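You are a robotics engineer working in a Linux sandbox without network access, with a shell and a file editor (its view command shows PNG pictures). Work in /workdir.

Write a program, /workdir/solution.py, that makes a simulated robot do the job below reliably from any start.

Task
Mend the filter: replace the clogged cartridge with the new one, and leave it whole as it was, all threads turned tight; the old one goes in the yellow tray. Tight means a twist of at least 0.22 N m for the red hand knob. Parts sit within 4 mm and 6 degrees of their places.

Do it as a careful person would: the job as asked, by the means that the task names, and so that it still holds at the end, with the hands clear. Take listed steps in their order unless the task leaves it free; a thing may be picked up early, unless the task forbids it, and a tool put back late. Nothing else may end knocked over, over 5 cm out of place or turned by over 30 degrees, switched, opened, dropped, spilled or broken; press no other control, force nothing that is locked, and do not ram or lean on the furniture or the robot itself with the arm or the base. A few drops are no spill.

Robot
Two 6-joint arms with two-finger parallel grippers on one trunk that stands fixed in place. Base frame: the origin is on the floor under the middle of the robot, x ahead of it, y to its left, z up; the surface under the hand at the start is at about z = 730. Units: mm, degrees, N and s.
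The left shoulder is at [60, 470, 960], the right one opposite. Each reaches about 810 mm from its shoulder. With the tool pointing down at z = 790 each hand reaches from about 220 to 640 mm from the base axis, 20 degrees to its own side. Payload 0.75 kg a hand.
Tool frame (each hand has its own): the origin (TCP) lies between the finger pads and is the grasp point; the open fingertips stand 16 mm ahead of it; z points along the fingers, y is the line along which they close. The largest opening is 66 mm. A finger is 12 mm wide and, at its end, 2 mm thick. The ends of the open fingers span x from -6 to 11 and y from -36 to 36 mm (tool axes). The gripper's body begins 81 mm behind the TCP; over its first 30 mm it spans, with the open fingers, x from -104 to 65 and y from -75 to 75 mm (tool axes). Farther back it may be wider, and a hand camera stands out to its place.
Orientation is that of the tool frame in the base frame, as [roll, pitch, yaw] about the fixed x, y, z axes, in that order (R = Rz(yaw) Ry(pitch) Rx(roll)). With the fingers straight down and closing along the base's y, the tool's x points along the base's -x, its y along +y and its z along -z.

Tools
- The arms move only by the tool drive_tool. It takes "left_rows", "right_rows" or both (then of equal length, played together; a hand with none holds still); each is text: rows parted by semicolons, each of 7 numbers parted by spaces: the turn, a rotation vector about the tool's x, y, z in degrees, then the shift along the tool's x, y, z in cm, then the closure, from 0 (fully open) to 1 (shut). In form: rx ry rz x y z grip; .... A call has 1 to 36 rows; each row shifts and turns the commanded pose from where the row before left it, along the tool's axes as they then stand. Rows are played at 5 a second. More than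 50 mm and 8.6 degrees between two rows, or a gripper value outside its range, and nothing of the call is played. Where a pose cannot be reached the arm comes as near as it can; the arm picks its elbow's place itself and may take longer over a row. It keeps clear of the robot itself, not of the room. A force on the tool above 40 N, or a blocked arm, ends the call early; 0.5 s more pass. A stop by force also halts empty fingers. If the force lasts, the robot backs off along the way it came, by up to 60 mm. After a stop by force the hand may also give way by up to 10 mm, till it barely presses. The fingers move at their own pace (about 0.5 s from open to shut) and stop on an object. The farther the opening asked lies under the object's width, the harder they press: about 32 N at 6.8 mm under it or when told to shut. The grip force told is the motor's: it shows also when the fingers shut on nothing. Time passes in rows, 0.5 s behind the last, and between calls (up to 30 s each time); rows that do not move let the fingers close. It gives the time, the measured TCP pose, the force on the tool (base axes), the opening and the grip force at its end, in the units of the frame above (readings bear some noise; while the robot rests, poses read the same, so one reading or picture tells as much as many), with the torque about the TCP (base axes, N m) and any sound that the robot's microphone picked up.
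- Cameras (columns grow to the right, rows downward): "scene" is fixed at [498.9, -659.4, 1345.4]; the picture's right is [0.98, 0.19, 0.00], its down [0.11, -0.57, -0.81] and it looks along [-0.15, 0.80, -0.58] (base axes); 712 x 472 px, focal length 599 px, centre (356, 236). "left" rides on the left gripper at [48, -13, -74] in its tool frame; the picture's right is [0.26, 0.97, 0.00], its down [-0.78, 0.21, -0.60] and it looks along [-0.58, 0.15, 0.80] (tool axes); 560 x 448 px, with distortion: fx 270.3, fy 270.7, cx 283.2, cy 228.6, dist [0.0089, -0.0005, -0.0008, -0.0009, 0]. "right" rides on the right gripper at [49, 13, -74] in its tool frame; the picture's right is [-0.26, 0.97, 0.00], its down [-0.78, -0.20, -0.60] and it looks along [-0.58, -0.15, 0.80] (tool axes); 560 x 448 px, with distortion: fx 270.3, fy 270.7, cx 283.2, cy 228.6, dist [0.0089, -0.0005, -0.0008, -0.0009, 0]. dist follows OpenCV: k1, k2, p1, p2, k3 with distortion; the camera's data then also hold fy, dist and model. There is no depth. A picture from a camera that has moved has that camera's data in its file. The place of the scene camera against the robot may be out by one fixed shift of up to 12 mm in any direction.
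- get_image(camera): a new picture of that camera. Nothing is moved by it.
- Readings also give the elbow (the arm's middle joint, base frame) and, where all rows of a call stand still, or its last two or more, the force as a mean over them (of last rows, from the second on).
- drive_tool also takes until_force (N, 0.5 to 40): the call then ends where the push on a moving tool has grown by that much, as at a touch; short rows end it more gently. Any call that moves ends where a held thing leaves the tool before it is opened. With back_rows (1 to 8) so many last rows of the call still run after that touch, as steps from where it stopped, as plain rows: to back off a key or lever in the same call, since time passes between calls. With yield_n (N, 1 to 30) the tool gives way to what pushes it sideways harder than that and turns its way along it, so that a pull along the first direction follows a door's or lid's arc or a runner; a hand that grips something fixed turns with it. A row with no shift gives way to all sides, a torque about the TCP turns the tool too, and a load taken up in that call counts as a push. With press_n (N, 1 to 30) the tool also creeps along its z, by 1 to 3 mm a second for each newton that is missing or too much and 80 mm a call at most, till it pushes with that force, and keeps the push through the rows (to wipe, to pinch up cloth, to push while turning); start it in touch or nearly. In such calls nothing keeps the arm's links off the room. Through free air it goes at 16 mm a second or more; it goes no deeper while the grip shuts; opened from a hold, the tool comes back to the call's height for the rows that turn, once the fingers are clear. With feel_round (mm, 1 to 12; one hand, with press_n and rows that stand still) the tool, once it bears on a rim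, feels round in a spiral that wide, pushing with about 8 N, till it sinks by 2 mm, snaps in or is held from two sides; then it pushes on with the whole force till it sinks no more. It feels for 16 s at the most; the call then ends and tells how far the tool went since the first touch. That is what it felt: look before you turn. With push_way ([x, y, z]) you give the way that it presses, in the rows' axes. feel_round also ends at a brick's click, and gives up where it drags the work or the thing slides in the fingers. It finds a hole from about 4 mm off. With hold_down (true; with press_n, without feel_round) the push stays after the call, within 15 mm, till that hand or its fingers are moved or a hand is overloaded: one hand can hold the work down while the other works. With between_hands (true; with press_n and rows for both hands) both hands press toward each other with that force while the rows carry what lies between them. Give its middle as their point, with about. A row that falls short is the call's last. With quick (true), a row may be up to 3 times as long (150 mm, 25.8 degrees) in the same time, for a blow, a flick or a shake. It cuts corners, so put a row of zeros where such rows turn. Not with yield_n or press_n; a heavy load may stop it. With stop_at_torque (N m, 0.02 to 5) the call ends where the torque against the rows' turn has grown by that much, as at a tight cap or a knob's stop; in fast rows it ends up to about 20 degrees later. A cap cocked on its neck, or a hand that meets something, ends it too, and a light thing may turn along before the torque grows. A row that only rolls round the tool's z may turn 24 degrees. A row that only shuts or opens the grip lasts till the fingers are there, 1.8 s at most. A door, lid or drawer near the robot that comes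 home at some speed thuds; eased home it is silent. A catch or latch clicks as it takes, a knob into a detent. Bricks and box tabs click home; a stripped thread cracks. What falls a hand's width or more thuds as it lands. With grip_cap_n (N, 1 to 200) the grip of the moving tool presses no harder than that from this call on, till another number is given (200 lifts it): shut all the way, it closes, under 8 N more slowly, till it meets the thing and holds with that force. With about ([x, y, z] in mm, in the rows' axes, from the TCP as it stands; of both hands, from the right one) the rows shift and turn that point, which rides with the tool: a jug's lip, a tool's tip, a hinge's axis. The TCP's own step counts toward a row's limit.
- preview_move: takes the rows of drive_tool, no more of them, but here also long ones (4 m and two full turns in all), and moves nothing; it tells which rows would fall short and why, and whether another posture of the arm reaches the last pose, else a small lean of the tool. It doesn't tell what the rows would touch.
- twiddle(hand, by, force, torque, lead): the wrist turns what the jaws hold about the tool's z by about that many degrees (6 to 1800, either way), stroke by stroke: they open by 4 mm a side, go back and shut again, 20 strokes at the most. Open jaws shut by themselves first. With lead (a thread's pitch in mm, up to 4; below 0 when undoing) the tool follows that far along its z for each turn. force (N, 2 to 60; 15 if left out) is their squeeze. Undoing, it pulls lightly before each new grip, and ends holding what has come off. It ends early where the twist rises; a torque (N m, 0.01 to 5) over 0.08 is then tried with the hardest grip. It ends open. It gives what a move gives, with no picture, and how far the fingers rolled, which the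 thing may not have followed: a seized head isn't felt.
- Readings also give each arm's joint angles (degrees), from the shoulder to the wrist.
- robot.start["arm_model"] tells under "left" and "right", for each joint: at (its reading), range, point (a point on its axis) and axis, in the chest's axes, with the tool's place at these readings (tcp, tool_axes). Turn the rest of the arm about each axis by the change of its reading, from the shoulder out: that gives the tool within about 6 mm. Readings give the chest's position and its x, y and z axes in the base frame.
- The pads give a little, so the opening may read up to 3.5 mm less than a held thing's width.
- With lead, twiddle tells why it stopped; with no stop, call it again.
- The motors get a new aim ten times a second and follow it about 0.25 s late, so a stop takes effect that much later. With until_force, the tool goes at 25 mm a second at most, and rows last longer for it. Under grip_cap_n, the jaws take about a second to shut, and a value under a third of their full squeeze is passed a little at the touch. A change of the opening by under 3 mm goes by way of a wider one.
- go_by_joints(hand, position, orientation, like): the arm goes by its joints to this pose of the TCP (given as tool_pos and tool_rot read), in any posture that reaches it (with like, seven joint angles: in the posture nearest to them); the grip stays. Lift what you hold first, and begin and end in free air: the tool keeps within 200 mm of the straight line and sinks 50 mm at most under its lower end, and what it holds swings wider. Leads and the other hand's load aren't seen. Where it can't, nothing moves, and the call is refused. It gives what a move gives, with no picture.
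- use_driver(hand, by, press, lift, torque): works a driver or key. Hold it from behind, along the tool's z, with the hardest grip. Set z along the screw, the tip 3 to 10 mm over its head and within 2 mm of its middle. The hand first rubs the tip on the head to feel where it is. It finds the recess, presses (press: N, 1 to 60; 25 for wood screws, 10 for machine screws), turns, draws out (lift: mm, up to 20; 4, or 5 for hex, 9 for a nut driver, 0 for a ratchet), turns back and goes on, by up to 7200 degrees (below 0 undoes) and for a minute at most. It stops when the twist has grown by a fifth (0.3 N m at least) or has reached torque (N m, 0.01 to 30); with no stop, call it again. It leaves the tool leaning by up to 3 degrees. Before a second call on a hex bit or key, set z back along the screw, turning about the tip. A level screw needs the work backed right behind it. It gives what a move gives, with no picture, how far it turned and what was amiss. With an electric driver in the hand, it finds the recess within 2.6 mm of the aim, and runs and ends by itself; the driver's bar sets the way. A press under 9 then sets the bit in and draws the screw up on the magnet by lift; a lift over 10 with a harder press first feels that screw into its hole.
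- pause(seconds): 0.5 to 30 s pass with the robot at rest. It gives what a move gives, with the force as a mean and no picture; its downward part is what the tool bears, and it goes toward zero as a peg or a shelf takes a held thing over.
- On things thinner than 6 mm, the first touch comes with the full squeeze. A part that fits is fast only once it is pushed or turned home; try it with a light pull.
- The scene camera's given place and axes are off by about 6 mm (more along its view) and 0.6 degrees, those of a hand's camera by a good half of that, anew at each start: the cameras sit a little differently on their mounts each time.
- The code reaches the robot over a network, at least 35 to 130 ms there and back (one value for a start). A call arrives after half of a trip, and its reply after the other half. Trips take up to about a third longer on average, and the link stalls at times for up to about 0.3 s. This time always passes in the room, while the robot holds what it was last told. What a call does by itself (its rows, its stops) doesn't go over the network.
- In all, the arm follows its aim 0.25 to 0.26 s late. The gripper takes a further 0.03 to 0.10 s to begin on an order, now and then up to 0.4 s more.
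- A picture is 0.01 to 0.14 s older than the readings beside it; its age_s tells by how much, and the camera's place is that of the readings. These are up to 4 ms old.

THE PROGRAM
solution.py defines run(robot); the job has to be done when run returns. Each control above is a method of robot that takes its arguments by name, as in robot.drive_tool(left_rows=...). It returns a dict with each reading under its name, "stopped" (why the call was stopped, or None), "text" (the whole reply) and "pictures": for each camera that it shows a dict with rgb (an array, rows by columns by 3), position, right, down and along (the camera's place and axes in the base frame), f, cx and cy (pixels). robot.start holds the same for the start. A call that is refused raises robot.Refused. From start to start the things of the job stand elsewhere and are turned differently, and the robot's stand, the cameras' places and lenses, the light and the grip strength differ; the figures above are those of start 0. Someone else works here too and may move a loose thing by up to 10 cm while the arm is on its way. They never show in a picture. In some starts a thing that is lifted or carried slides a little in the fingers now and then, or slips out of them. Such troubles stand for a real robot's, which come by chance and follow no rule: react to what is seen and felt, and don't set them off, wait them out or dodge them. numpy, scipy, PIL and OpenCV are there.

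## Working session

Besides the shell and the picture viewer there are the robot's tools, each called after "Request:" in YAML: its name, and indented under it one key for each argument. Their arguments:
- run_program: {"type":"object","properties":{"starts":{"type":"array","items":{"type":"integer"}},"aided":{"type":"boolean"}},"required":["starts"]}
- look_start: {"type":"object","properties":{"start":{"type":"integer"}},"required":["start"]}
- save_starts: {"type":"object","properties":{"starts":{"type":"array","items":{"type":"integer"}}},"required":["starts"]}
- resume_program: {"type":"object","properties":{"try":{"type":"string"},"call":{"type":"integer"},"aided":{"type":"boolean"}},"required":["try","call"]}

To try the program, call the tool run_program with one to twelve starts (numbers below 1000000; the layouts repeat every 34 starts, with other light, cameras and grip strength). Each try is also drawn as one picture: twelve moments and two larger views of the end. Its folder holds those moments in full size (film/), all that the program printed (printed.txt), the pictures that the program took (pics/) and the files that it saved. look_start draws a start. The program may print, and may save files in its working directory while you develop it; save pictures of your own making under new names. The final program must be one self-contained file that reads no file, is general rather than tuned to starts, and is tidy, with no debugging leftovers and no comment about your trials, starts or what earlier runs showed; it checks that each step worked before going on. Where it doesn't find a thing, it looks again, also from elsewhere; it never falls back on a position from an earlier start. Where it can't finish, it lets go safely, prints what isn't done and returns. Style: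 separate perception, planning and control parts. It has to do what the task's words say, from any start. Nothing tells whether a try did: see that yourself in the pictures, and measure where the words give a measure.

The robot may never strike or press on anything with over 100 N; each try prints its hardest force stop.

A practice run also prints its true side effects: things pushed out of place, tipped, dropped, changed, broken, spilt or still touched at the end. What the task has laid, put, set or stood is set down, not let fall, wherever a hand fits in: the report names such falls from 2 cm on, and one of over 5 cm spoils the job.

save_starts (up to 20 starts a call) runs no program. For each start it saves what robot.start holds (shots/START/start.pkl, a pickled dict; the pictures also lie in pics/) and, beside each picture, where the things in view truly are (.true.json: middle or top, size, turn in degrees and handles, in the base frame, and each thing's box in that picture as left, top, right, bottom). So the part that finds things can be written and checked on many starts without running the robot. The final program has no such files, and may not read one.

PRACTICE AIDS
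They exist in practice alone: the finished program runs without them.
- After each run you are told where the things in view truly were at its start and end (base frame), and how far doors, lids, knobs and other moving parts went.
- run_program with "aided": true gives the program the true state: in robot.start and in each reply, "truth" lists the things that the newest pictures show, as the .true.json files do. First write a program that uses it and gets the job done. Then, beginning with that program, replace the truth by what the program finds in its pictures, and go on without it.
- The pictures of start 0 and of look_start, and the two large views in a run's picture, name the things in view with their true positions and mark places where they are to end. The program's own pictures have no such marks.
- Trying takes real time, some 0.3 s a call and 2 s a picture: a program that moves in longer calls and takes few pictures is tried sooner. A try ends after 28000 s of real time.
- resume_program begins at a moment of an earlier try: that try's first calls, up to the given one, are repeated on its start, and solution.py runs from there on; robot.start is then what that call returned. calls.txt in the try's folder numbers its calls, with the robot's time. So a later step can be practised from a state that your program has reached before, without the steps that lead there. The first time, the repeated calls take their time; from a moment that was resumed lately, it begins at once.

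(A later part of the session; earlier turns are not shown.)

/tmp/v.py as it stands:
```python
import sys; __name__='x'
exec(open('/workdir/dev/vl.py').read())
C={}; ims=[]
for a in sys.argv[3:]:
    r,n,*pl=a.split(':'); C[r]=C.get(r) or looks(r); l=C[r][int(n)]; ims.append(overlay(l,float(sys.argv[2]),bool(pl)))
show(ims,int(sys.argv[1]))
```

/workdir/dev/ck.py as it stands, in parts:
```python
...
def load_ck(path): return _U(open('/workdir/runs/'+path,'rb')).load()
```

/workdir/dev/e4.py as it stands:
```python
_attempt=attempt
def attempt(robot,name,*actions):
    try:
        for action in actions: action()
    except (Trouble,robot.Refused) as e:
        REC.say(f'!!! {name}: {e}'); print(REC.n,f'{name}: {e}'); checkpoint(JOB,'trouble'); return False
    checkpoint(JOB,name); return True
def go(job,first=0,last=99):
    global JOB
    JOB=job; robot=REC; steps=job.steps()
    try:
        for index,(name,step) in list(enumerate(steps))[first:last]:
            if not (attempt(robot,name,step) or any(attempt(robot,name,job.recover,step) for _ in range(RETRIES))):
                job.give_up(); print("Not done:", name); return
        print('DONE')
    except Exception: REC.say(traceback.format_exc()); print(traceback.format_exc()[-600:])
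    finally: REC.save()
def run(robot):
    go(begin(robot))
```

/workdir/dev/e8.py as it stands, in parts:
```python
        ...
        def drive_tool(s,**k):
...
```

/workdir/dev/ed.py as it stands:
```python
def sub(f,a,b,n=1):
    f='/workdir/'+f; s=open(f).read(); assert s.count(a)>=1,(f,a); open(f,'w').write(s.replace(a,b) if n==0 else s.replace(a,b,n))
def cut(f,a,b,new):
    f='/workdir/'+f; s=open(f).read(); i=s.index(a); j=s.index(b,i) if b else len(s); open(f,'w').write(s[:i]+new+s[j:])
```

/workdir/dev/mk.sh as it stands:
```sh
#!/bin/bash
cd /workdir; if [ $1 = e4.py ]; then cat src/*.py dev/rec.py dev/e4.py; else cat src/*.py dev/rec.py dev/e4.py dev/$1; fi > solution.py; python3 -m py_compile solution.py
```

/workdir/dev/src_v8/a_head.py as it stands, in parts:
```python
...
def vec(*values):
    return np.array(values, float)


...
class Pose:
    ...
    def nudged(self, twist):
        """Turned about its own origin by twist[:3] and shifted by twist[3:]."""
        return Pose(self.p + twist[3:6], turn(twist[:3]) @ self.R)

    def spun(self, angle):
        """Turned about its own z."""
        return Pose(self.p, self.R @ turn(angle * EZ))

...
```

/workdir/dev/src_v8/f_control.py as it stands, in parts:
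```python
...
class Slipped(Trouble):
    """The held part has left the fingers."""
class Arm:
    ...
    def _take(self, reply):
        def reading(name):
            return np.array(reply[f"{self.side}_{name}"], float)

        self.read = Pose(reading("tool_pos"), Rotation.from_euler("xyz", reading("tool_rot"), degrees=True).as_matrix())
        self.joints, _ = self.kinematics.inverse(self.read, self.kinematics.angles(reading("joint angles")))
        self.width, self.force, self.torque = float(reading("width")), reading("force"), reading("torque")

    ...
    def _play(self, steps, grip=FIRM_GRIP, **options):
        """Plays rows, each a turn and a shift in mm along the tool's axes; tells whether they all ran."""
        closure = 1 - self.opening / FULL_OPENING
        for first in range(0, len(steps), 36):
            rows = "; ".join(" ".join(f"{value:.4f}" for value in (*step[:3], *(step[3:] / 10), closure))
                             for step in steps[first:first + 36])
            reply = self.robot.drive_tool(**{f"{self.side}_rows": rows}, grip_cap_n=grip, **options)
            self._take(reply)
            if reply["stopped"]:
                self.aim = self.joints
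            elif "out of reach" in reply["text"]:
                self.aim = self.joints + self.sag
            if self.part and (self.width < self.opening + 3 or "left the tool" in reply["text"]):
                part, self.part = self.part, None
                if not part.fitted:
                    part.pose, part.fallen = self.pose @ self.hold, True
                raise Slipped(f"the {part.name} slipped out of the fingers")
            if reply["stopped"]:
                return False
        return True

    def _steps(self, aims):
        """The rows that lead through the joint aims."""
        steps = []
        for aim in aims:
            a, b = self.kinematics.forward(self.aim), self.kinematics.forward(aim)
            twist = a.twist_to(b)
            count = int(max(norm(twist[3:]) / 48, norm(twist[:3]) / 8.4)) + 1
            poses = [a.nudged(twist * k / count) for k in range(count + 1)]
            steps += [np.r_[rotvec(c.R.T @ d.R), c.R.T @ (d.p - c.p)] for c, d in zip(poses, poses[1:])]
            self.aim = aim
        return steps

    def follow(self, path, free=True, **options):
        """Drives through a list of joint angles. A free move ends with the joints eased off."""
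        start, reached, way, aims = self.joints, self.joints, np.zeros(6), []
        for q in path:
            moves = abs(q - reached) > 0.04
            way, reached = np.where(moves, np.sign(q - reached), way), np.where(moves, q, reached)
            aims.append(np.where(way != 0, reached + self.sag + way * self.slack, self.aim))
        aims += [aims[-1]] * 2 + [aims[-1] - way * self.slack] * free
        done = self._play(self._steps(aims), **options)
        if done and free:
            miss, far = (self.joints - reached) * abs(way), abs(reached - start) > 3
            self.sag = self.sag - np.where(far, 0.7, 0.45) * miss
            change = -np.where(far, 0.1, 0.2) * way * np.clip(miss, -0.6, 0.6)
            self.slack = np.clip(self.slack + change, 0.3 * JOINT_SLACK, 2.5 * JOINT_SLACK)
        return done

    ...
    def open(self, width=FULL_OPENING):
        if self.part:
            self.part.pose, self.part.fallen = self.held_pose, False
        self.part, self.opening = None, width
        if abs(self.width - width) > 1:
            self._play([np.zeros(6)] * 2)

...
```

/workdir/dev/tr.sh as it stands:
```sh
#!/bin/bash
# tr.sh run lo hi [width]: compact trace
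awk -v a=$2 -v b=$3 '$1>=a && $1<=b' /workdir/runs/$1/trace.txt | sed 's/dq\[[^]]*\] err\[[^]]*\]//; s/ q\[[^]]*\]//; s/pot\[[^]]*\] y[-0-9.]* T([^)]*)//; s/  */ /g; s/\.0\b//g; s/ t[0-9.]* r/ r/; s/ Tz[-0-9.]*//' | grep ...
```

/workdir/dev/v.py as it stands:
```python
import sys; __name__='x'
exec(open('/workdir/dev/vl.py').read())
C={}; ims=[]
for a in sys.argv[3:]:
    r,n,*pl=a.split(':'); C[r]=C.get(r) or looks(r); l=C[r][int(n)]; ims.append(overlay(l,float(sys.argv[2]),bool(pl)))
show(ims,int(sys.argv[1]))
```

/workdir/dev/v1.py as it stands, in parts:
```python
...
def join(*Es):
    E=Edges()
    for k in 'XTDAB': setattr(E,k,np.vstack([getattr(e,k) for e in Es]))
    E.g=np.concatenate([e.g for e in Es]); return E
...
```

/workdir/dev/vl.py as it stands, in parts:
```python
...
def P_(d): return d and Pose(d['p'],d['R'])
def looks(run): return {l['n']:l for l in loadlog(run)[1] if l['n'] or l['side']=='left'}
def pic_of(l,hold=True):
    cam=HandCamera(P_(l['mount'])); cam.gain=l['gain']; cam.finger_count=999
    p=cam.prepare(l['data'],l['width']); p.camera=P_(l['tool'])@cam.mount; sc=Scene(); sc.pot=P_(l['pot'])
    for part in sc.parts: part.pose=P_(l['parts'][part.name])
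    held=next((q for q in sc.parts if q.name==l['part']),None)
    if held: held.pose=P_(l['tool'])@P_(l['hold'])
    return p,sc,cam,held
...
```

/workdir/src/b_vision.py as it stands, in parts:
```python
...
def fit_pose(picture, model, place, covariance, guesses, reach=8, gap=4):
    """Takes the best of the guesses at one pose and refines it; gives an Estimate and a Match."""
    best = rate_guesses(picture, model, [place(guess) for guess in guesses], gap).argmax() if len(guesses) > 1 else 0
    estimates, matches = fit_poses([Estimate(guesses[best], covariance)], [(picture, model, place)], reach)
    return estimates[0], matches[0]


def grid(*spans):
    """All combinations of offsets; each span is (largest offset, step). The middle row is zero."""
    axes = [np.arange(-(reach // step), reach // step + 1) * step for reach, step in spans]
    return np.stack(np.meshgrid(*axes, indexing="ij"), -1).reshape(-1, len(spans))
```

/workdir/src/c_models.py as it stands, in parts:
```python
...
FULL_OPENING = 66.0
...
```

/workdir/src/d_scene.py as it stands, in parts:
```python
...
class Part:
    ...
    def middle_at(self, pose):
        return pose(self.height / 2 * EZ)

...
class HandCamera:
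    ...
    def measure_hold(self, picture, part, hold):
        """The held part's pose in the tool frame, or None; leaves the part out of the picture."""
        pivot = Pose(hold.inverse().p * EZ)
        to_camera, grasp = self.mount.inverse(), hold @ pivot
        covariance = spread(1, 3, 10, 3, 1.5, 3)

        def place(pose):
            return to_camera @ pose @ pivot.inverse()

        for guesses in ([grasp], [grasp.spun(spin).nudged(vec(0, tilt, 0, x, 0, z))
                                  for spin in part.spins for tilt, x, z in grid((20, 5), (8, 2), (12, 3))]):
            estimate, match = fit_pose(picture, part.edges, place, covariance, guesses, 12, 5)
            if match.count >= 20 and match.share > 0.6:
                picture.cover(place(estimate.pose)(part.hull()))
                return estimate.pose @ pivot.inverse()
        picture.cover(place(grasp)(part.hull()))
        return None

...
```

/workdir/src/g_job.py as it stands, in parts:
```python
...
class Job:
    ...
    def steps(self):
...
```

```bash
cd /workdir; python3 - <<'E'
exec(open('/workdir/dev/ed.py').read())
cut('src/f_control.py','        closure = 1 - self.opening / FULL_OPENING','    def _steps(self, aims):','''        closure = 1 - self.opening / FULL_OPENING
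        for first in range(0, len(steps), 36):
            rows = "; ".join(" ".join(f"{value:.4f}" for value in (*step[:3], *(step[3:] / 10), closure))
                             for step in steps[first:first + 36])
            reply = self.robot.drive_tool(**{f"{self.side}_rows": rows}, grip_cap_n=grip, **options)
            self._take(reply)
            ended = reply["stopped"] or "out of reach" in reply["text"]
            if ended:
                self.aim = self.joints if reply["stopped"] else self.joints + self.sag
                break
        if self.part and (self.width < self.opening + 3 or "left the tool" in reply["text"]):
            part, self.part = self.part, None
            if not part.fitted:
                part.pose, part.fallen = self.pose @ self.hold, True
            raise Slipped(f"the {part.name} slipped out of the fingers")
        return not ended

''')
sub('src/f_control.py','''        if done and free:
            miss, far = (self.joints - reached) * abs(way), abs(reached - start) > 3
''','''        miss, far = (self.joints - reached) * abs(way), abs(reached - start) > 3
        if done and free and abs(miss).max() < 4:
''')
sub('src/d_scene.py','''        for guesses in ([grasp], [grasp.spun(spin).nudged(vec(0, tilt, 0, x, 0, z))
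                                  for spin in part.spins for tilt, x, z in grid((20, 5), (8, 2), (12, 3))]):
            estimate, match = fit_pose(picture, part.edges, place, covariance, guesses, 12, 5)
''','''        for slides in (np.zeros((1, 3)), grid((20, 5), (8, 2), (12, 3)), grid((20, 5), (8, 2), (9, 3)) + (0, 0, 21)):
            spins = part.spins if slides.any() else [0]
            guesses = [grasp.spun(spin).nudged(vec(0, tilt, 0, x, 0, z)) for spin in spins for tilt, x, z in slides]
            estimate, match = fit_pose(picture, part.edges, place, covariance, guesses, 12, 5)
''')
E
cat > /tmp/mh.py <<'E'
__name__='x'
exec(open('/workdir/dev/vl.py').read())
import time
for run,n in (('027_start115',96),('021_start61',120),('021_start61',122),('021_start61',24),('015_start1',36),('014_start27',13),('014_start2',263),('014_start2',265),('019_start37',229)):
    l=looks(run)[n]; p,sc,cam,held=pic_of(l); t0=time.time(); h=cam.measure_hold(p,held,P_(l['hold']))
    t=l['truth'].get({'knob':'red hand knob'}.get(held.name,held.name))
    print(run,n,h and held.middle_at(P_(l['tool'])@h),vec(*t['centre'])-l['P'],'%.1fs'%(time.time()-t0))
E
python3 /tmp/mh.py; cat > /tmp/ms.py <<'E'
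exec(open('/workdir/dev/ck.py').read())
import glob
S=[]
for f in glob.glob('/workdir/runs/02[01]_*/ck_*.pkl')+glob.glob('/workdir/runs/01[56]_*/ck_*.pkl'):
    try: j=load_ck(f.split('runs/')[1])
    except Exception as e: continue
    S+=[a.sag for a in j.arms]
print(np.percentile(S,[0,1,50,99,100],axis=0))
E
python3 /tmp/ms.py
```

```text
027_start115 96 [ -87.65 -121.42  802.99] [ -89. -123.  803.] 0.1s
021_start61 120 [-16.13 -18.19 917.33] [-16. -18. 918.] 0.1s
021_start61 122 None [ 14. -12. 915.] 0.1s
021_start61 24 [ -87.23 -115.23  828.83] [ -85. -115.  830.] 0.1s
015_start1 36 None [ -35. -135.  830.] 0.1s
014_start27 13 [ -82.29 -120.37  834.07] [ -81. -120.  835.] 0.0s
014_start2 263 [ -2.3   -0.84 909.14] [  0.  -2. 909.] 0.0s
014_start2 265 [  0.66  -2.46 900.  ] [  3.  -3. 899.] 0.0s
019_start37 229 [-83.34  96.97 793.72] [-86.  97. 793.] 0.0s
[[-0.45 -1.73 -1.84 -1.52 -1.08 -1.29]
 [-0.33 -1.28 -1.06 -1.01 -0.51 -0.98]
 [ 0.16 -0.07 -0.14 -0.37  0.06  0.  ]
 [ 1.13  1.04  0.82  0.69  0.61  0.56]
 [ 1.49  1.68  1.75  2.91  0.85  2.34]]
```

```bash
cd /workdir; dev/mk.sh e8.py
```

```text
(no output)
```

Request:
run_program:
  starts: [106,136,137,144,146,152,153,163]
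  aided: true

```text
start 106: the program ran to its end; ended at 323 s after 145 calls; force stops 0; side effects: none; picture: runs/028_start106/film.png
truly, at the start (base frame, mm): new cartridge middle [601.0, -220.0, 756.0], turned 88.0 degrees; filter hood middle [420.0, -50.0, 834.0], turned -90.0 degrees; red hand knob middle [420.0, -50.0, 885.0], turned -90.0 degrees; clogged cartridge middle [420.0, -50.0, 804.0], turned -90.0 degrees; yellow tray top [420.0, 195.0, 746.0], turned -90.0 degrees; yellow tray middle [420.0, 195.0, 757.0], turned -90.0 degrees; dust filter pot middle [420.0, -50.0, 813.0], turned -90.0 degrees; filter kit board middle [410.0, -50.0, 736.0], turned -90.0 degrees
truly, at the end (base frame, mm): new cartridge middle [215.0, -243.0, 756.0], turned 27.0 degrees; filter hood middle [420.0, -50.0, 834.0], turned -90.0 degrees; red hand knob middle [420.0, -50.0, 885.0], turned -90.0 degrees; clogged cartridge middle [420.0, -50.0, 804.0], turned -90.0 degrees; yellow tray top [420.0, 195.0, 746.0], turned -90.0 degrees; dust filter pot middle [420.0, -50.0, 813.0], turned -90.0 degrees; yellow tray middle [420.0, 195.0, 757.0], turned -90.0 degrees; filter kit board middle [410.0, -50.0, 736.0], turned -90.0 degrees
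truly, parts that move: blue mailer left inner wall turns from 90 (shut) to 0 (open) degrees: 0 at the start, 0 to 0 on the way, 0 at the end
26 stand up the new cartridge: the new cartridge slipped out of the fingers
40 stand up the new cartridge: the new cartridge slipped out of the fingers
59 stand up the new cartridge: the new cartridge slipped out of the fingers
104 stand up the new cartridge: the new cartridge is not to be seen
141 stand up the new cartridge: the new cartridge is not to be seen
Not done: stand up the new cartridge

start 136: the program ran to its end; ended at 506 s after 234 calls; force stops 0; side effects: none; picture: runs/028_start136/film.png
truly, at the start (base frame, mm): new cartridge middle [542.0, -230.0, 784.0], turned -178.0 degrees; filter hood middle [470.0, -100.0, 834.0], turned -90.0 degrees; red hand knob middle [470.0, -100.0, 885.0], turned -90.0 degrees; clogged cartridge middle [470.0, -100.0, 804.0], turned -90.0 degrees; yellow tray top [470.0, 145.0, 746.0], turned -90.0 degrees; yellow tray middle [470.0, 145.0, 757.0], turned -90.0 degrees; dust filter pot middle [470.0, -100.0, 813.0], turned -90.0 degrees; filter kit board middle [460.0, -100.0, 736.0], turned -90.0 degrees
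truly, at the end (base frame, mm): new cartridge middle [470.0, -99.0, 804.0], turned -167.0 degrees; filter hood middle [471.0, -99.0, 834.0], turned -93.0 degrees; red hand knob middle [470.0, -100.0, 885.0], turned -40.0 degrees; clogged cartridge middle [473.0, 142.0, 788.0], turned -63.0 degrees; yellow tray top [470.0, 145.0, 746.0], turned -90.0 degrees; dust filter pot middle [470.0, -100.0, 813.0], turned -90.0 degrees; gold trimming burr middle [385.0, 640.0, 773.0], turned -90.0 degrees; filter kit board middle [460.0, -100.0, 736.0], turned -90.0 degrees; spindle leaflet middle [574.0, 630.0, 863.0], turned -90.0 degrees; yellow tray middle [470.0, 145.0, 757.0], turned -90.0 degrees
52 DROP knob
53 take off the knob: the knob slipped out of the fingers
89 DROP old cartridge
90 put the old cartridge in the tray: the old cartridge slipped out of the fingers
151 DROP knob
153 screw on the knob: the knob slipped out of the fingers
DONE

start 137: the program ran to its end; ended at 1039 s after 364 calls; force stops 0; side effects: none; picture: runs/028_start137/film.png
truly, at the start (base frame, mm): new cartridge middle [643.0, -184.0, 756.0], turned 89.0 degrees; filter hood middle [470.0, -100.0, 834.0], turned -90.0 degrees; red hand knob middle [470.0, -100.0, 885.0], turned -90.0 degrees; clogged cartridge middle [470.0, -100.0, 804.0], turned -90.0 degrees; yellow tray top [470.0, 145.0, 746.0], turned -90.0 degrees; yellow tray middle [470.0, 145.0, 757.0], turned -90.0 degrees; dust filter pot middle [470.0, -100.0, 813.0], turned -90.0 degrees; filter kit board middle [460.0, -100.0, 736.0], turned -90.0 degrees
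truly, at the end (base frame, mm): new cartridge middle [446.0, -230.0, 784.0], turned 155.0 degrees; filter hood middle [652.0, -287.0, 769.0], turned 101.0 degrees; red hand knob middle [380.0, -290.0, 754.0], turned -153.0 degrees; clogged cartridge middle [470.0, -100.0, 804.0], turned -90.0 degrees; yellow tray top [470.0, 145.0, 746.0], turned -90.0 degrees; dust filter pot middle [470.0, -100.0, 813.0], turned -90.0 degrees; yellow tray middle [470.0, 145.0, 757.0], turned -90.0 degrees; filter kit board middle [460.0, -100.0, 736.0], turned -90.0 degrees
75 DROP knob
76 take off the knob: the knob slipped out of the fingers
113 DROP hood
114 take off the hood: the hood slipped out of the fingers
213 take off the hood: the fingers missed the hood
262 take off the hood: the hood is not to be seen
311 take off the hood: the hood is not to be seen
360 take off the hood: the hood is not to be seen
Not done: take off the hood

start 144: the program ran to its end; ended at 575 s after 276 calls; force stops 0; side effects: none; picture: runs/028_start144/film.png
truly, at the start (base frame, mm): new cartridge middle [647.0, -208.0, 756.0], turned 90.0 degrees; filter hood middle [470.0, 50.0, 834.0], turned -90.0 degrees; red hand knob middle [470.0, 50.0, 885.0], turned -90.0 degrees; clogged cartridge middle [470.0, 50.0, 804.0], turned -90.0 degrees; yellow tray top [470.0, 295.0, 746.0], turned -90.0 degrees; yellow tray middle [470.0, 295.0, 757.0], turned -90.0 degrees; dust filter pot middle [470.0, 50.0, 813.0], turned -90.0 degrees; filter kit board middle [460.0, 50.0, 736.0], turned -90.0 degrees
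truly, at the end (base frame, mm): new cartridge middle [471.0, 49.0, 804.0], turned 157.0 degrees; filter hood middle [472.0, 49.0, 834.0], turned -80.0 degrees; red hand knob middle [471.0, 50.0, 885.0], turned 153.0 degrees; clogged cartridge middle [471.0, 293.0, 788.0], turned 125.0 degrees; yellow tray top [470.0, 295.0, 746.0], turned -90.0 degrees; dust filter pot middle [471.0, 50.0, 813.0], turned -90.0 degrees; filter kit board middle [460.0, 50.0, 736.0], turned -90.0 degrees; yellow tray middle [470.0, 295.0, 757.0], turned -90.0 degrees
117 DROP old cartridge
118 put the old cartridge in the tray: the old cartridge slipped out of the fingers
174 DROP hood
175 fit the hood: the hood slipped out of the fingers
214 DROP knob
DONE

start 146: the program ran to its end; ended at 439 s after 229 calls; force stops 0; side effects: none; picture: runs/028_start146/film.png
truly, at the start (base frame, mm): new cartridge middle [602.0, -150.0, 756.0], turned 96.0 degrees; filter hood middle [420.0, 100.0, 834.0], turned -90.0 degrees; red hand knob middle [420.0, 100.0, 885.0], turned -90.0 degrees; clogged cartridge middle [420.0, 100.0, 804.0], turned -90.0 degrees; yellow tray top [420.0, 345.0, 746.0], turned -90.0 degrees; dust filter pot middle [420.0, 100.0, 813.0], turned -90.0 degrees; filter kit board middle [410.0, 100.0, 736.0], turned -90.0 degrees; yellow tray middle [420.0, 345.0, 757.0], turned -90.0 degrees
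truly, at the end (base frame, mm): new cartridge middle [419.0, 99.0, 804.0], turned 130.0 degrees; filter hood middle [420.0, 99.0, 834.0], turned -118.0 degrees; red hand knob middle [419.0, 100.0, 885.0], turned 46.0 degrees; clogged cartridge middle [421.0, 342.0, 788.0], turned -69.0 degrees; yellow tray top [420.0, 345.0, 746.0], turned -90.0 degrees; dust filter pot middle [419.0, 100.0, 813.0], turned -90.0 degrees; filter kit board middle [410.0, 100.0, 736.0], turned -90.0 degrees; yellow tray middle [420.0, 345.0, 757.0], turned -90.0 degrees
truly, parts that move: blue mailer left inner wall turns from 90 (shut) to 0 (open) degrees: 0 at the start, 0 to 0 on the way, 0 at the end; blue mailer left lid wing turns from 90 (shut) to 0 (open) degrees: 0 at the start, 0 to 0 on the way, 0 at the end; blue mailer left back ear turns from 90 (shut) to 0 (open) degrees: 0 at the start, 0 to 0 on the way, 0 at the end
127 DROP new cartridge
155 DROP knob
156 screw on the knob: the knob slipped out of the fingers
DONE

start 152: the program ran to its end; ended at 546 s after 270 calls; force stops 0; side effects: none; picture: runs/028_start152/film.png
truly, at the start (base frame, mm): new cartridge middle [519.0, -154.0, 784.0], turned 152.0 degrees; filter hood middle [470.0, 50.0, 834.0], turned -90.0 degrees; red hand knob middle [470.0, 50.0, 885.0], turned -90.0 degrees; clogged cartridge middle [470.0, 50.0, 804.0], turned -90.0 degrees; yellow tray top [470.0, 295.0, 746.0], turned -90.0 degrees; yellow tray middle [470.0, 295.0, 757.0], turned -90.0 degrees; dust filter pot middle [470.0, 50.0, 813.0], turned -90.0 degrees; filter kit board middle [460.0, 50.0, 736.0], turned -90.0 degrees
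truly, at the end (base frame, mm): new cartridge middle [471.0, 49.0, 804.0], turned 156.0 degrees; filter hood middle [470.0, 49.0, 834.0], turned -79.0 degrees; red hand knob middle [470.0, 50.0, 885.0], turned 121.0 degrees; clogged cartridge middle [471.0, 294.0, 788.0], turned -59.0 degrees; dust filter pot middle [470.0, 50.0, 813.0], turned -90.0 degrees; yellow tray middle [470.0, 295.0, 757.0], turned -90.0 degrees; pad carton middle [165.0, -580.0, 738.0], turned -86.0 degrees; filter kit board middle [460.0, 50.0, 736.0], turned -90.0 degrees; blue mailer left inner wall middle [165.0, -686.0, 731.0], turned to 0.0 degrees (shut 90.0, open 0.0); blue mailer left wall top middle [165.0, -720.0, 731.0], turned to 0.0 degrees (shut 90.0, open 0.0)
truly, parts that move: blue mailer left inner wall turns from 90 (shut) to 0 (open) degrees: 0 at the start, 0 to 0 on the way, 0 at the end; blue mailer left wall top turns from 90 (shut) to 0 (open) degrees: 0 at the start, 0 to 0 on the way, 0 at the end
148 DROP knob
149 screw on the knob: the knob slipped out of the fingers
177 DROP knob
DONE

start 153: the program ran to its end; ended at 763 s after 368 calls; force stops 0; side effects: none; picture: runs/028_start153/film.png
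truly, at the start (base frame, mm): new cartridge middle [435.0, -290.0, 784.0], turned -153.0 degrees; filter hood middle [420.0, 0.0, 834.0], turned -90.0 degrees; red hand knob middle [420.0, 0.0, 885.0], turned -90.0 degrees; clogged cartridge middle [420.0, 0.0, 804.0], turned -90.0 degrees; yellow tray top [420.0, 245.0, 746.0], turned -90.0 degrees; dust filter pot middle [420.0, 0.0, 813.0], turned -90.0 degrees; yellow tray middle [420.0, 245.0, 757.0], turned -90.0 degrees; filter kit board middle [410.0, 0.0, 736.0], turned -90.0 degrees
truly, at the end (base frame, mm): new cartridge middle [423.0, -2.0, 804.0], turned -178.0 degrees; filter hood middle [421.0, -2.0, 834.0], turned -103.0 degrees; red hand knob middle [422.0, -2.0, 885.0], turned -176.0 degrees; clogged cartridge middle [421.0, 242.0, 788.0], turned -151.0 degrees; yellow tray top [420.0, 245.0, 746.0], turned -90.0 degrees; dust filter pot middle [422.0, -2.0, 813.0], turned -92.0 degrees; yellow tray middle [420.0, 245.0, 757.0], turned -90.0 degrees; filter kit board middle [410.0, 0.0, 736.0], turned -90.0 degrees; gold trimming burr middle [335.0, 740.0, 773.0], turned -90.0 degrees; spindle leaflet middle [524.0, 730.0, 863.0], turned -90.0 degrees
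67 DROP knob
68 take off the knob: the knob slipped out of the fingers
153 DROP new cartridge
154 fit the new cartridge: the new cartridge slipped out of the fingers
204 DROP knob
205 screw on the knob: the knob slipped out of the fingers
286 screw on the knob: the knob could not be picked up
DONE

start 163: the program ran to its end; ended at 827 s after 326 calls; force stops 3, the hardest at 45 N; side effects: none; picture: runs/028_start163/film.png
truly, at the start (base frame, mm): new cartridge middle [497.0, -338.0, 756.0], turned -1.0 degrees; filter hood middle [420.0, 50.0, 834.0], turned -90.0 degrees; red hand knob middle [420.0, 50.0, 885.0], turned -90.0 degrees; clogged cartridge middle [420.0, 50.0, 804.0], turned -90.0 degrees; yellow tray top [420.0, 295.0, 746.0], turned -90.0 degrees; dust filter pot middle [420.0, 50.0, 813.0], turned -90.0 degrees; filter kit board middle [410.0, 50.0, 736.0], turned -90.0 degrees; yellow tray middle [420.0, 295.0, 757.0], turned -90.0 degrees
truly, at the end (base frame, mm): new cartridge middle [420.0, 48.0, 804.0], turned -134.0 degrees; filter hood middle [552.0, 514.0, 769.0], turned 71.0 degrees; red hand knob middle [361.0, 169.0, 754.0], turned -118.0 degrees; clogged cartridge middle [422.0, 294.0, 788.0], turned -79.0 degrees; yellow tray top [418.0, 296.0, 746.0], turned -92.0 degrees; yellow tray middle [418.0, 296.0, 757.0], turned -92.0 degrees; dust filter pot middle [421.0, 49.0, 813.0], turned -90.0 degrees; filter kit board middle [410.0, 50.0, 736.0], turned -90.0 degrees
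truly, parts that move: blue mailer left lid wing turns from 90 (shut) to 0 (open) degrees: 0 at the start, 0 to 0 on the way, 0 at the end; blue mailer left inner wall turns from 90 (shut) to 0 (open) degrees: 0 at the start, 0 to 0 on the way, 0 at the end
73 DROP knob
74 take off the knob: the knob slipped out of the fingers
175 DROP new cartridge
176 fit the new cartridge: the new cartridge slipped out of the fingers
206 DROP hood
207 fit the hood: the hood slipped out of the fingers
263 fit the hood: the fingers did not get round the hood
270 fit the hood: the fingers did not get round the hood
278 fit the hood: the fingers did not get round the hood
322 fit the hood: the hood is not to be seen
Not done: fit the hood
```

```bash
cd /workdir; dev/tr.sh 028_start106 3 66 175 | grep -v "find_pot\|look . . b[0-9/]* pl[0-9/]* $\|== lift_off\|== pass_on\|== recover\|== set_down"
```

```text
3 sightings new cartridge [ 182. -169. 755.]t89 [ 182. -169. 755.]t88 [ 182. -169. 755.]t89 T(181 -170 756 y88 t90)
3 confirm new cartridge True [ 182.5 -168.8 758.1] tilt91 T(181 -170 756 y88 t90)
3 == stand_up_new
3 == pick right new cartridge 
4 r r22 p[ 153.7 -167. 814.9] F[-3.3 -1.5 0.5] w65.9 tilt[ 8.5 -0.1] 
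5 follow new cartridge True [ 183.9 -171.3 763.7] tilt87 T(181 -170 756 y88 t90)
6 r r10 p[ 155.9 -168. 762.7] F[2.8 1.9 0.2] w65.9 tilt[13.5 -1.2] 
7 follow new cartridge True [ 183.3 -172.6 765.1] tilt86 T(181 -170 756 y88 t90)
8 r r4 p[ 153.6 -169.7 759.4] F[ 0. -0.2 -1.3] w65.9 tilt[13.4 -1.3] 
9 r r4 p[ 153.9 -169.4 760.1] F[ 2.5 1.2 -1.2] w65.9 tilt[13.5 -1.6] 
10 r r4 p[ 153.6 -169.3 762.4] F[ 2.8 0.5 -1.8] w65.9 tilt[13.4 -1.6] 
11 r r3 p[ 153.3 -168.6 762.4] F[3. 1.5 0.1] w52.2 tilt[13.4 -1.4] 
12 r r8 p[ 153.6 -168.5 789.7] F[ 4.4 3.3 -2.3] w52.2 held[ 141.4 -167.2 789.6][56.8 -6.2] 
12 == put right [ 42.5 -160. 768.5]
13 r r29 p[ 32.3 -161.1 816.6] F[-1.6 -1.6 -1.5] w52.2 held[ 44.5 -161.1 817.4][-57.3 -0. ] 
14 look r 1 b28/28 pl16/16 hold[ 0.5 1. -2. ] lean102.7,-3.3 mid[ -1.6 -160.9 817.1] T(6 -162 809 y-89 t94)
15 r r11 p[ 35.4 -158.7 773.8] F[-9.9 -6.1 17.8] w51.5 held[ 43.7 -157.6 776. ][-57.3 -0.1] 
16 r r5 p[ 35.9 -158.4 773.8] F[-9.8 -6. 14.4] w51.5 held[ 44.2 -157.4 776. ][-57.3 0.1] 
17 r r2 p[ 35.9 -158.3 773.9] F[-0.7 -0.9 0.4] w65.6 tilt[-12. 1.4] 
18 r r8 p[ 36.8 -157.7 832.1] F[ 4.2 3.1 -0.5] w65.6 tilt[-11.9 1.5] 
19 follow new cartridge True [ 7.8 -157.8 764.8] tilt94 T(8 -157 768 y-91 t90)
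19 == pick right new cartridge 
20 r r32 p[ -23.3 -155.6 829.1] F[ 0.2 2.1 -1.8] w65.6 tilt[40.1 0.6] 
21 follow new cartridge True [ 8.6 -157.2 767. ] tilt88 T(8 -157 768 y-91 t90)
22 r r10 p[ -25.2 -157.6 773.5] F[-0.3 0. -0.8] w65.6 tilt[34.8 -0.7] 
23 follow new cartridge True [ 7.1 -159. 769.6] tilt85 T(8 -157 768 y-91 t90)
24 r r4 p[ -24.4 -158.6 779.3] F[-0.7 -1. 0. ] w65.6 tilt[33.4 -0.3] 
25 r r3 p[ -23.9 -158.2 779.4] F[0.2 0.1 1.4] w51.5 tilt[33.4 -0.2] 
26 r r8 p[ -23.3 -157.1 811. ] F[ 0.3 0.3 -0.2] w41.6 tilt[33.5 -0.1] stopped in row 8 (right hand): the held thing left the tool; the commanded pose is now the measured one
26 !!! stand up the new cartridge: the new cartridge slipped out of the fingers
27 r r1 p[ -24.4 -157.5 810.5] F[-0.5 -0.7 -0.2] w41.6 tilt[33.2 -0.2] 
28 r r2 p[ -23.6 -157.2 810.9] F[ 1. 0.2 -1.2] w65.6 tilt[33.5 -0.1] 
29 r r7 p[ -24.1 -158.5 851.8] F[-0.3 1.5 -2. ] w65.6 tilt[33.4 0.1] 
30 follow new cartridge False False T(2 -155 769 y-91 t90)
30 find new cartridge False [ 7.7 -157.5 801.3] tilt85 y-20 T(2 -155 769 y-91 t90)
30 == search new cartridge 
30 sightings new cartridge [ 2. -155. 767.]t88 [ 2. -155. 767.]t88 [ 2. -155. 767.]t92 T(2 -155 769 y-91 t90)
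31 r r22 p[ -94.3 -278.5 950.1] F[-0.2 0.3 -0.4] w65.6 tilt[ 9.9 17.1] 
32 sightings new cartridge [ 3. -154. 767.]t89 [ 3. -154. 767.]t89 [ 3. -153. 767.]t91 T(2 -155 769 y-91 t90)
32 confirm new cartridge True [ 3.1 -153.4 766.6] tilt89 T(2 -155 769 y-91 t90)
32 == stand_up_new
32 == pick right new cartridge 
33 r r23 p[ -26.6 -153.2 821.3] F[ 1.5 -1.6 -0.6] w65.6 tilt[35.8 -0.3] 
34 follow new cartridge True [ 1.6 -155.7 770.5] tilt84 T(2 -155 769 y-91 t90)
35 r r10 p[ -28.5 -155.4 771.4] F[ 0.3 0.8 -1.4] w65.6 tilt[32.3 -0.4] 
36 follow new cartridge True [ 0.2 -162. 777.8] tilt81 T(2 -155 769 y-91 t90)
37 r r4 p[ -27.2 -160.2 783.2] F[ 0.3 0.4 -0.2] w65.6 tilt[29.7 -0.8] 
38 r r3 p[ -27.1 -160.4 783.1] F[ 0.6 1.8 -0.8] w51.8 tilt[29.7 -0.9] 
39 r r8 p[ -27.4 -159.8 812.4] F[ 0.8 -0.4 -2.2] w51.8 held[ 41.9 -161.5 800.4][-56.6 1.4] 
39 == put right [ -40. -130. 742.]
40 r r29 p[ -84. -138.4 851.4] F[-0.4 -0.8 -0.3] w41.6 tilt[-3. 32.7] stopped in row 22 (right hand): the held thing left the tool; the commanded pose is now the measured one
40 !!! stand up the new cartridge: the new cartridge slipped out of the fingers
41 r r1 p[ -85. -137.7 851.3] F[-2.1 -1. -2.5] w41.6 tilt[-3.1 32.4] 
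42 r r2 p[ -85. -136.8 851.7] F[ 0.3 0. -0.6] w65.6 tilt[-3.2 32.5] 
43 r r7 p[ -89.3 -136.1 895.1] F[-0.1 0.8 -0.4] w65.6 tilt[-2.8 32.4] 
44 follow new cartridge False False T(-87 -131 769 y-135 t90)
44 find new cartridge False [ -79.4 -143.9 824.5] tilt17 y103 T(-87 -131 769 y-135 t90)
44 == search new cartridge 
44 sightings new cartridge [ -90. -125. 759.]t87 [ -88. -136. 771.]t85 [ -90. -123. 758.]t87 T(-87 -131 769 y-135 t90)
45 r r12 p[-185.6 -245.6 945.5] F[-0.4 -0.3 -0.8] w65.6 tilt[10.4 17.5] 
46 sightings new cartridge T(-87 -131 769 y-135 t90)
46 confirm new cartridge False False T(-87 -131 769 y-135 t90)
47 r r4 p[-175.9 -265.5 924.1] F[0.2 1.9 0.7] w65.6 tilt[ 9.2 16.8] 
48 sightings new cartridge [ -84. -128. 764.]t92 [ -85. -129. 765.]t87 [ -84. -127. 763.]t93 T(-87 -131 769 y-135 t90)
49 r r10 p[-107.3 -210.7 986. ] F[ 1.1 -0.6 -0.6] w65.6 tilt[-0.4 -0.6] 
50 sightings new cartridge [ -87. -126. 757.]t90 [ -87. -126. 758.]t90 [ -87. -126. 757.]t90 T(-87 -131 769 y-135 t90)
50 confirm new cartridge True [ -86.9 -128.3 761.7] tilt93 T(-87 -131 769 y-135 t90)
50 == stand_up_new
50 == pick right new cartridge 
51 r r12 p[-103.8 -110.7 816.1] F[-0.9 -3. -0.6] w65.6 tilt[ 14.6 -16.6] 
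52 follow new cartridge True [ -87.4 -130.9 766.2] tilt92 T(-87 -131 769 y-135 t90)
53 r r4 p[-107.1 -111.5 813.1] F[-1.1 -1.9 -1. ] w65.6 tilt[ 15. -16.2] 
54 r r10 p[-108. -111.9 764.4] F[-1.6 -3.6 -0.7] w65.6 tilt[ 14.9 -16.3] 
55 follow new cartridge True [ -86. -133.4 771.9] tilt88 T(-87 -131 769 y-135 t90)
56 r r4 p[-105.9 -111.6 771.2] F[-1.1 0.3 -1.6] w65.6 tilt[ 12. -13.4] 
57 r r3 p[-106.1 -111.5 771.2] F[-0.3 0.3 0.6] w51.5 tilt[ 12. -13.4] 
58 r r8 p[-105.8 -111.7 799.3] F[-0.9 -0.7 -2. ] w51.5 held[ -56.9 -164.9 799. ][-38.8 42.1] 
58 == put right [ -90. -120. 742.]
59 r r25 p[-123.4 -127.1 851.6] F[-0.9 -3.5 -1. ] w41.6 tilt[ 3.3 -13.5] stopped in row 8 (right hand): the held thing left the tool; the commanded pose is now the measured on
59 !!! stand up the new cartridge: the new cartridge slipped out of the fingers
60 r r1 p[-123.4 -125.5 851.6] F[ 0.8 0.6 -2. ] w41.6 tilt[ 3.2 -13. ] 
61 r r2 p[-123.8 -124.7 851.6] F[-0.2 0.1 -1.8] w65.6 tilt[ 3.2 -12.8] 
62 r r7 p[-120.7 -119.4 892.8] F[ 0.1 0.7 -2.4] w65.6 tilt[ 3.2 -11.8] 
63 follow new cartridge False False T(-205 -193 756 y27 t91)
63 find new cartridge False [-104.1 -149.6 849.3] tilt83 y174 T(-205 -193 756 y27 t91)
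63 == search new cartridge 
63 sightings new cartridge [-204. -189. 762.]t89 T(-205 -193 756 y27 t91)
64 r r16 p[-299.3 -308.3 942.9] F[ 0.3 -0.9 -1.5] w65.6 tilt[10.6 18.9] 
65 sightings new cartridge T(-205 -193 756 y27 t91)
65 confirm new cartridge False False T(-205 -193 756 y27 t91)
66 r r9 p[-200.7 -270.6 921.7] F[ 1.4 0.7 -1.3] w65.6 tilt[ 8.6 16.8] 
```

```bash
cd /workdir; python3 dev/v.py 3 0.8 028_start106:5 028_start106:7 028_start106:23 028_start106:36 028_start106:55 028_start106:65
```

```text
(no output)
```

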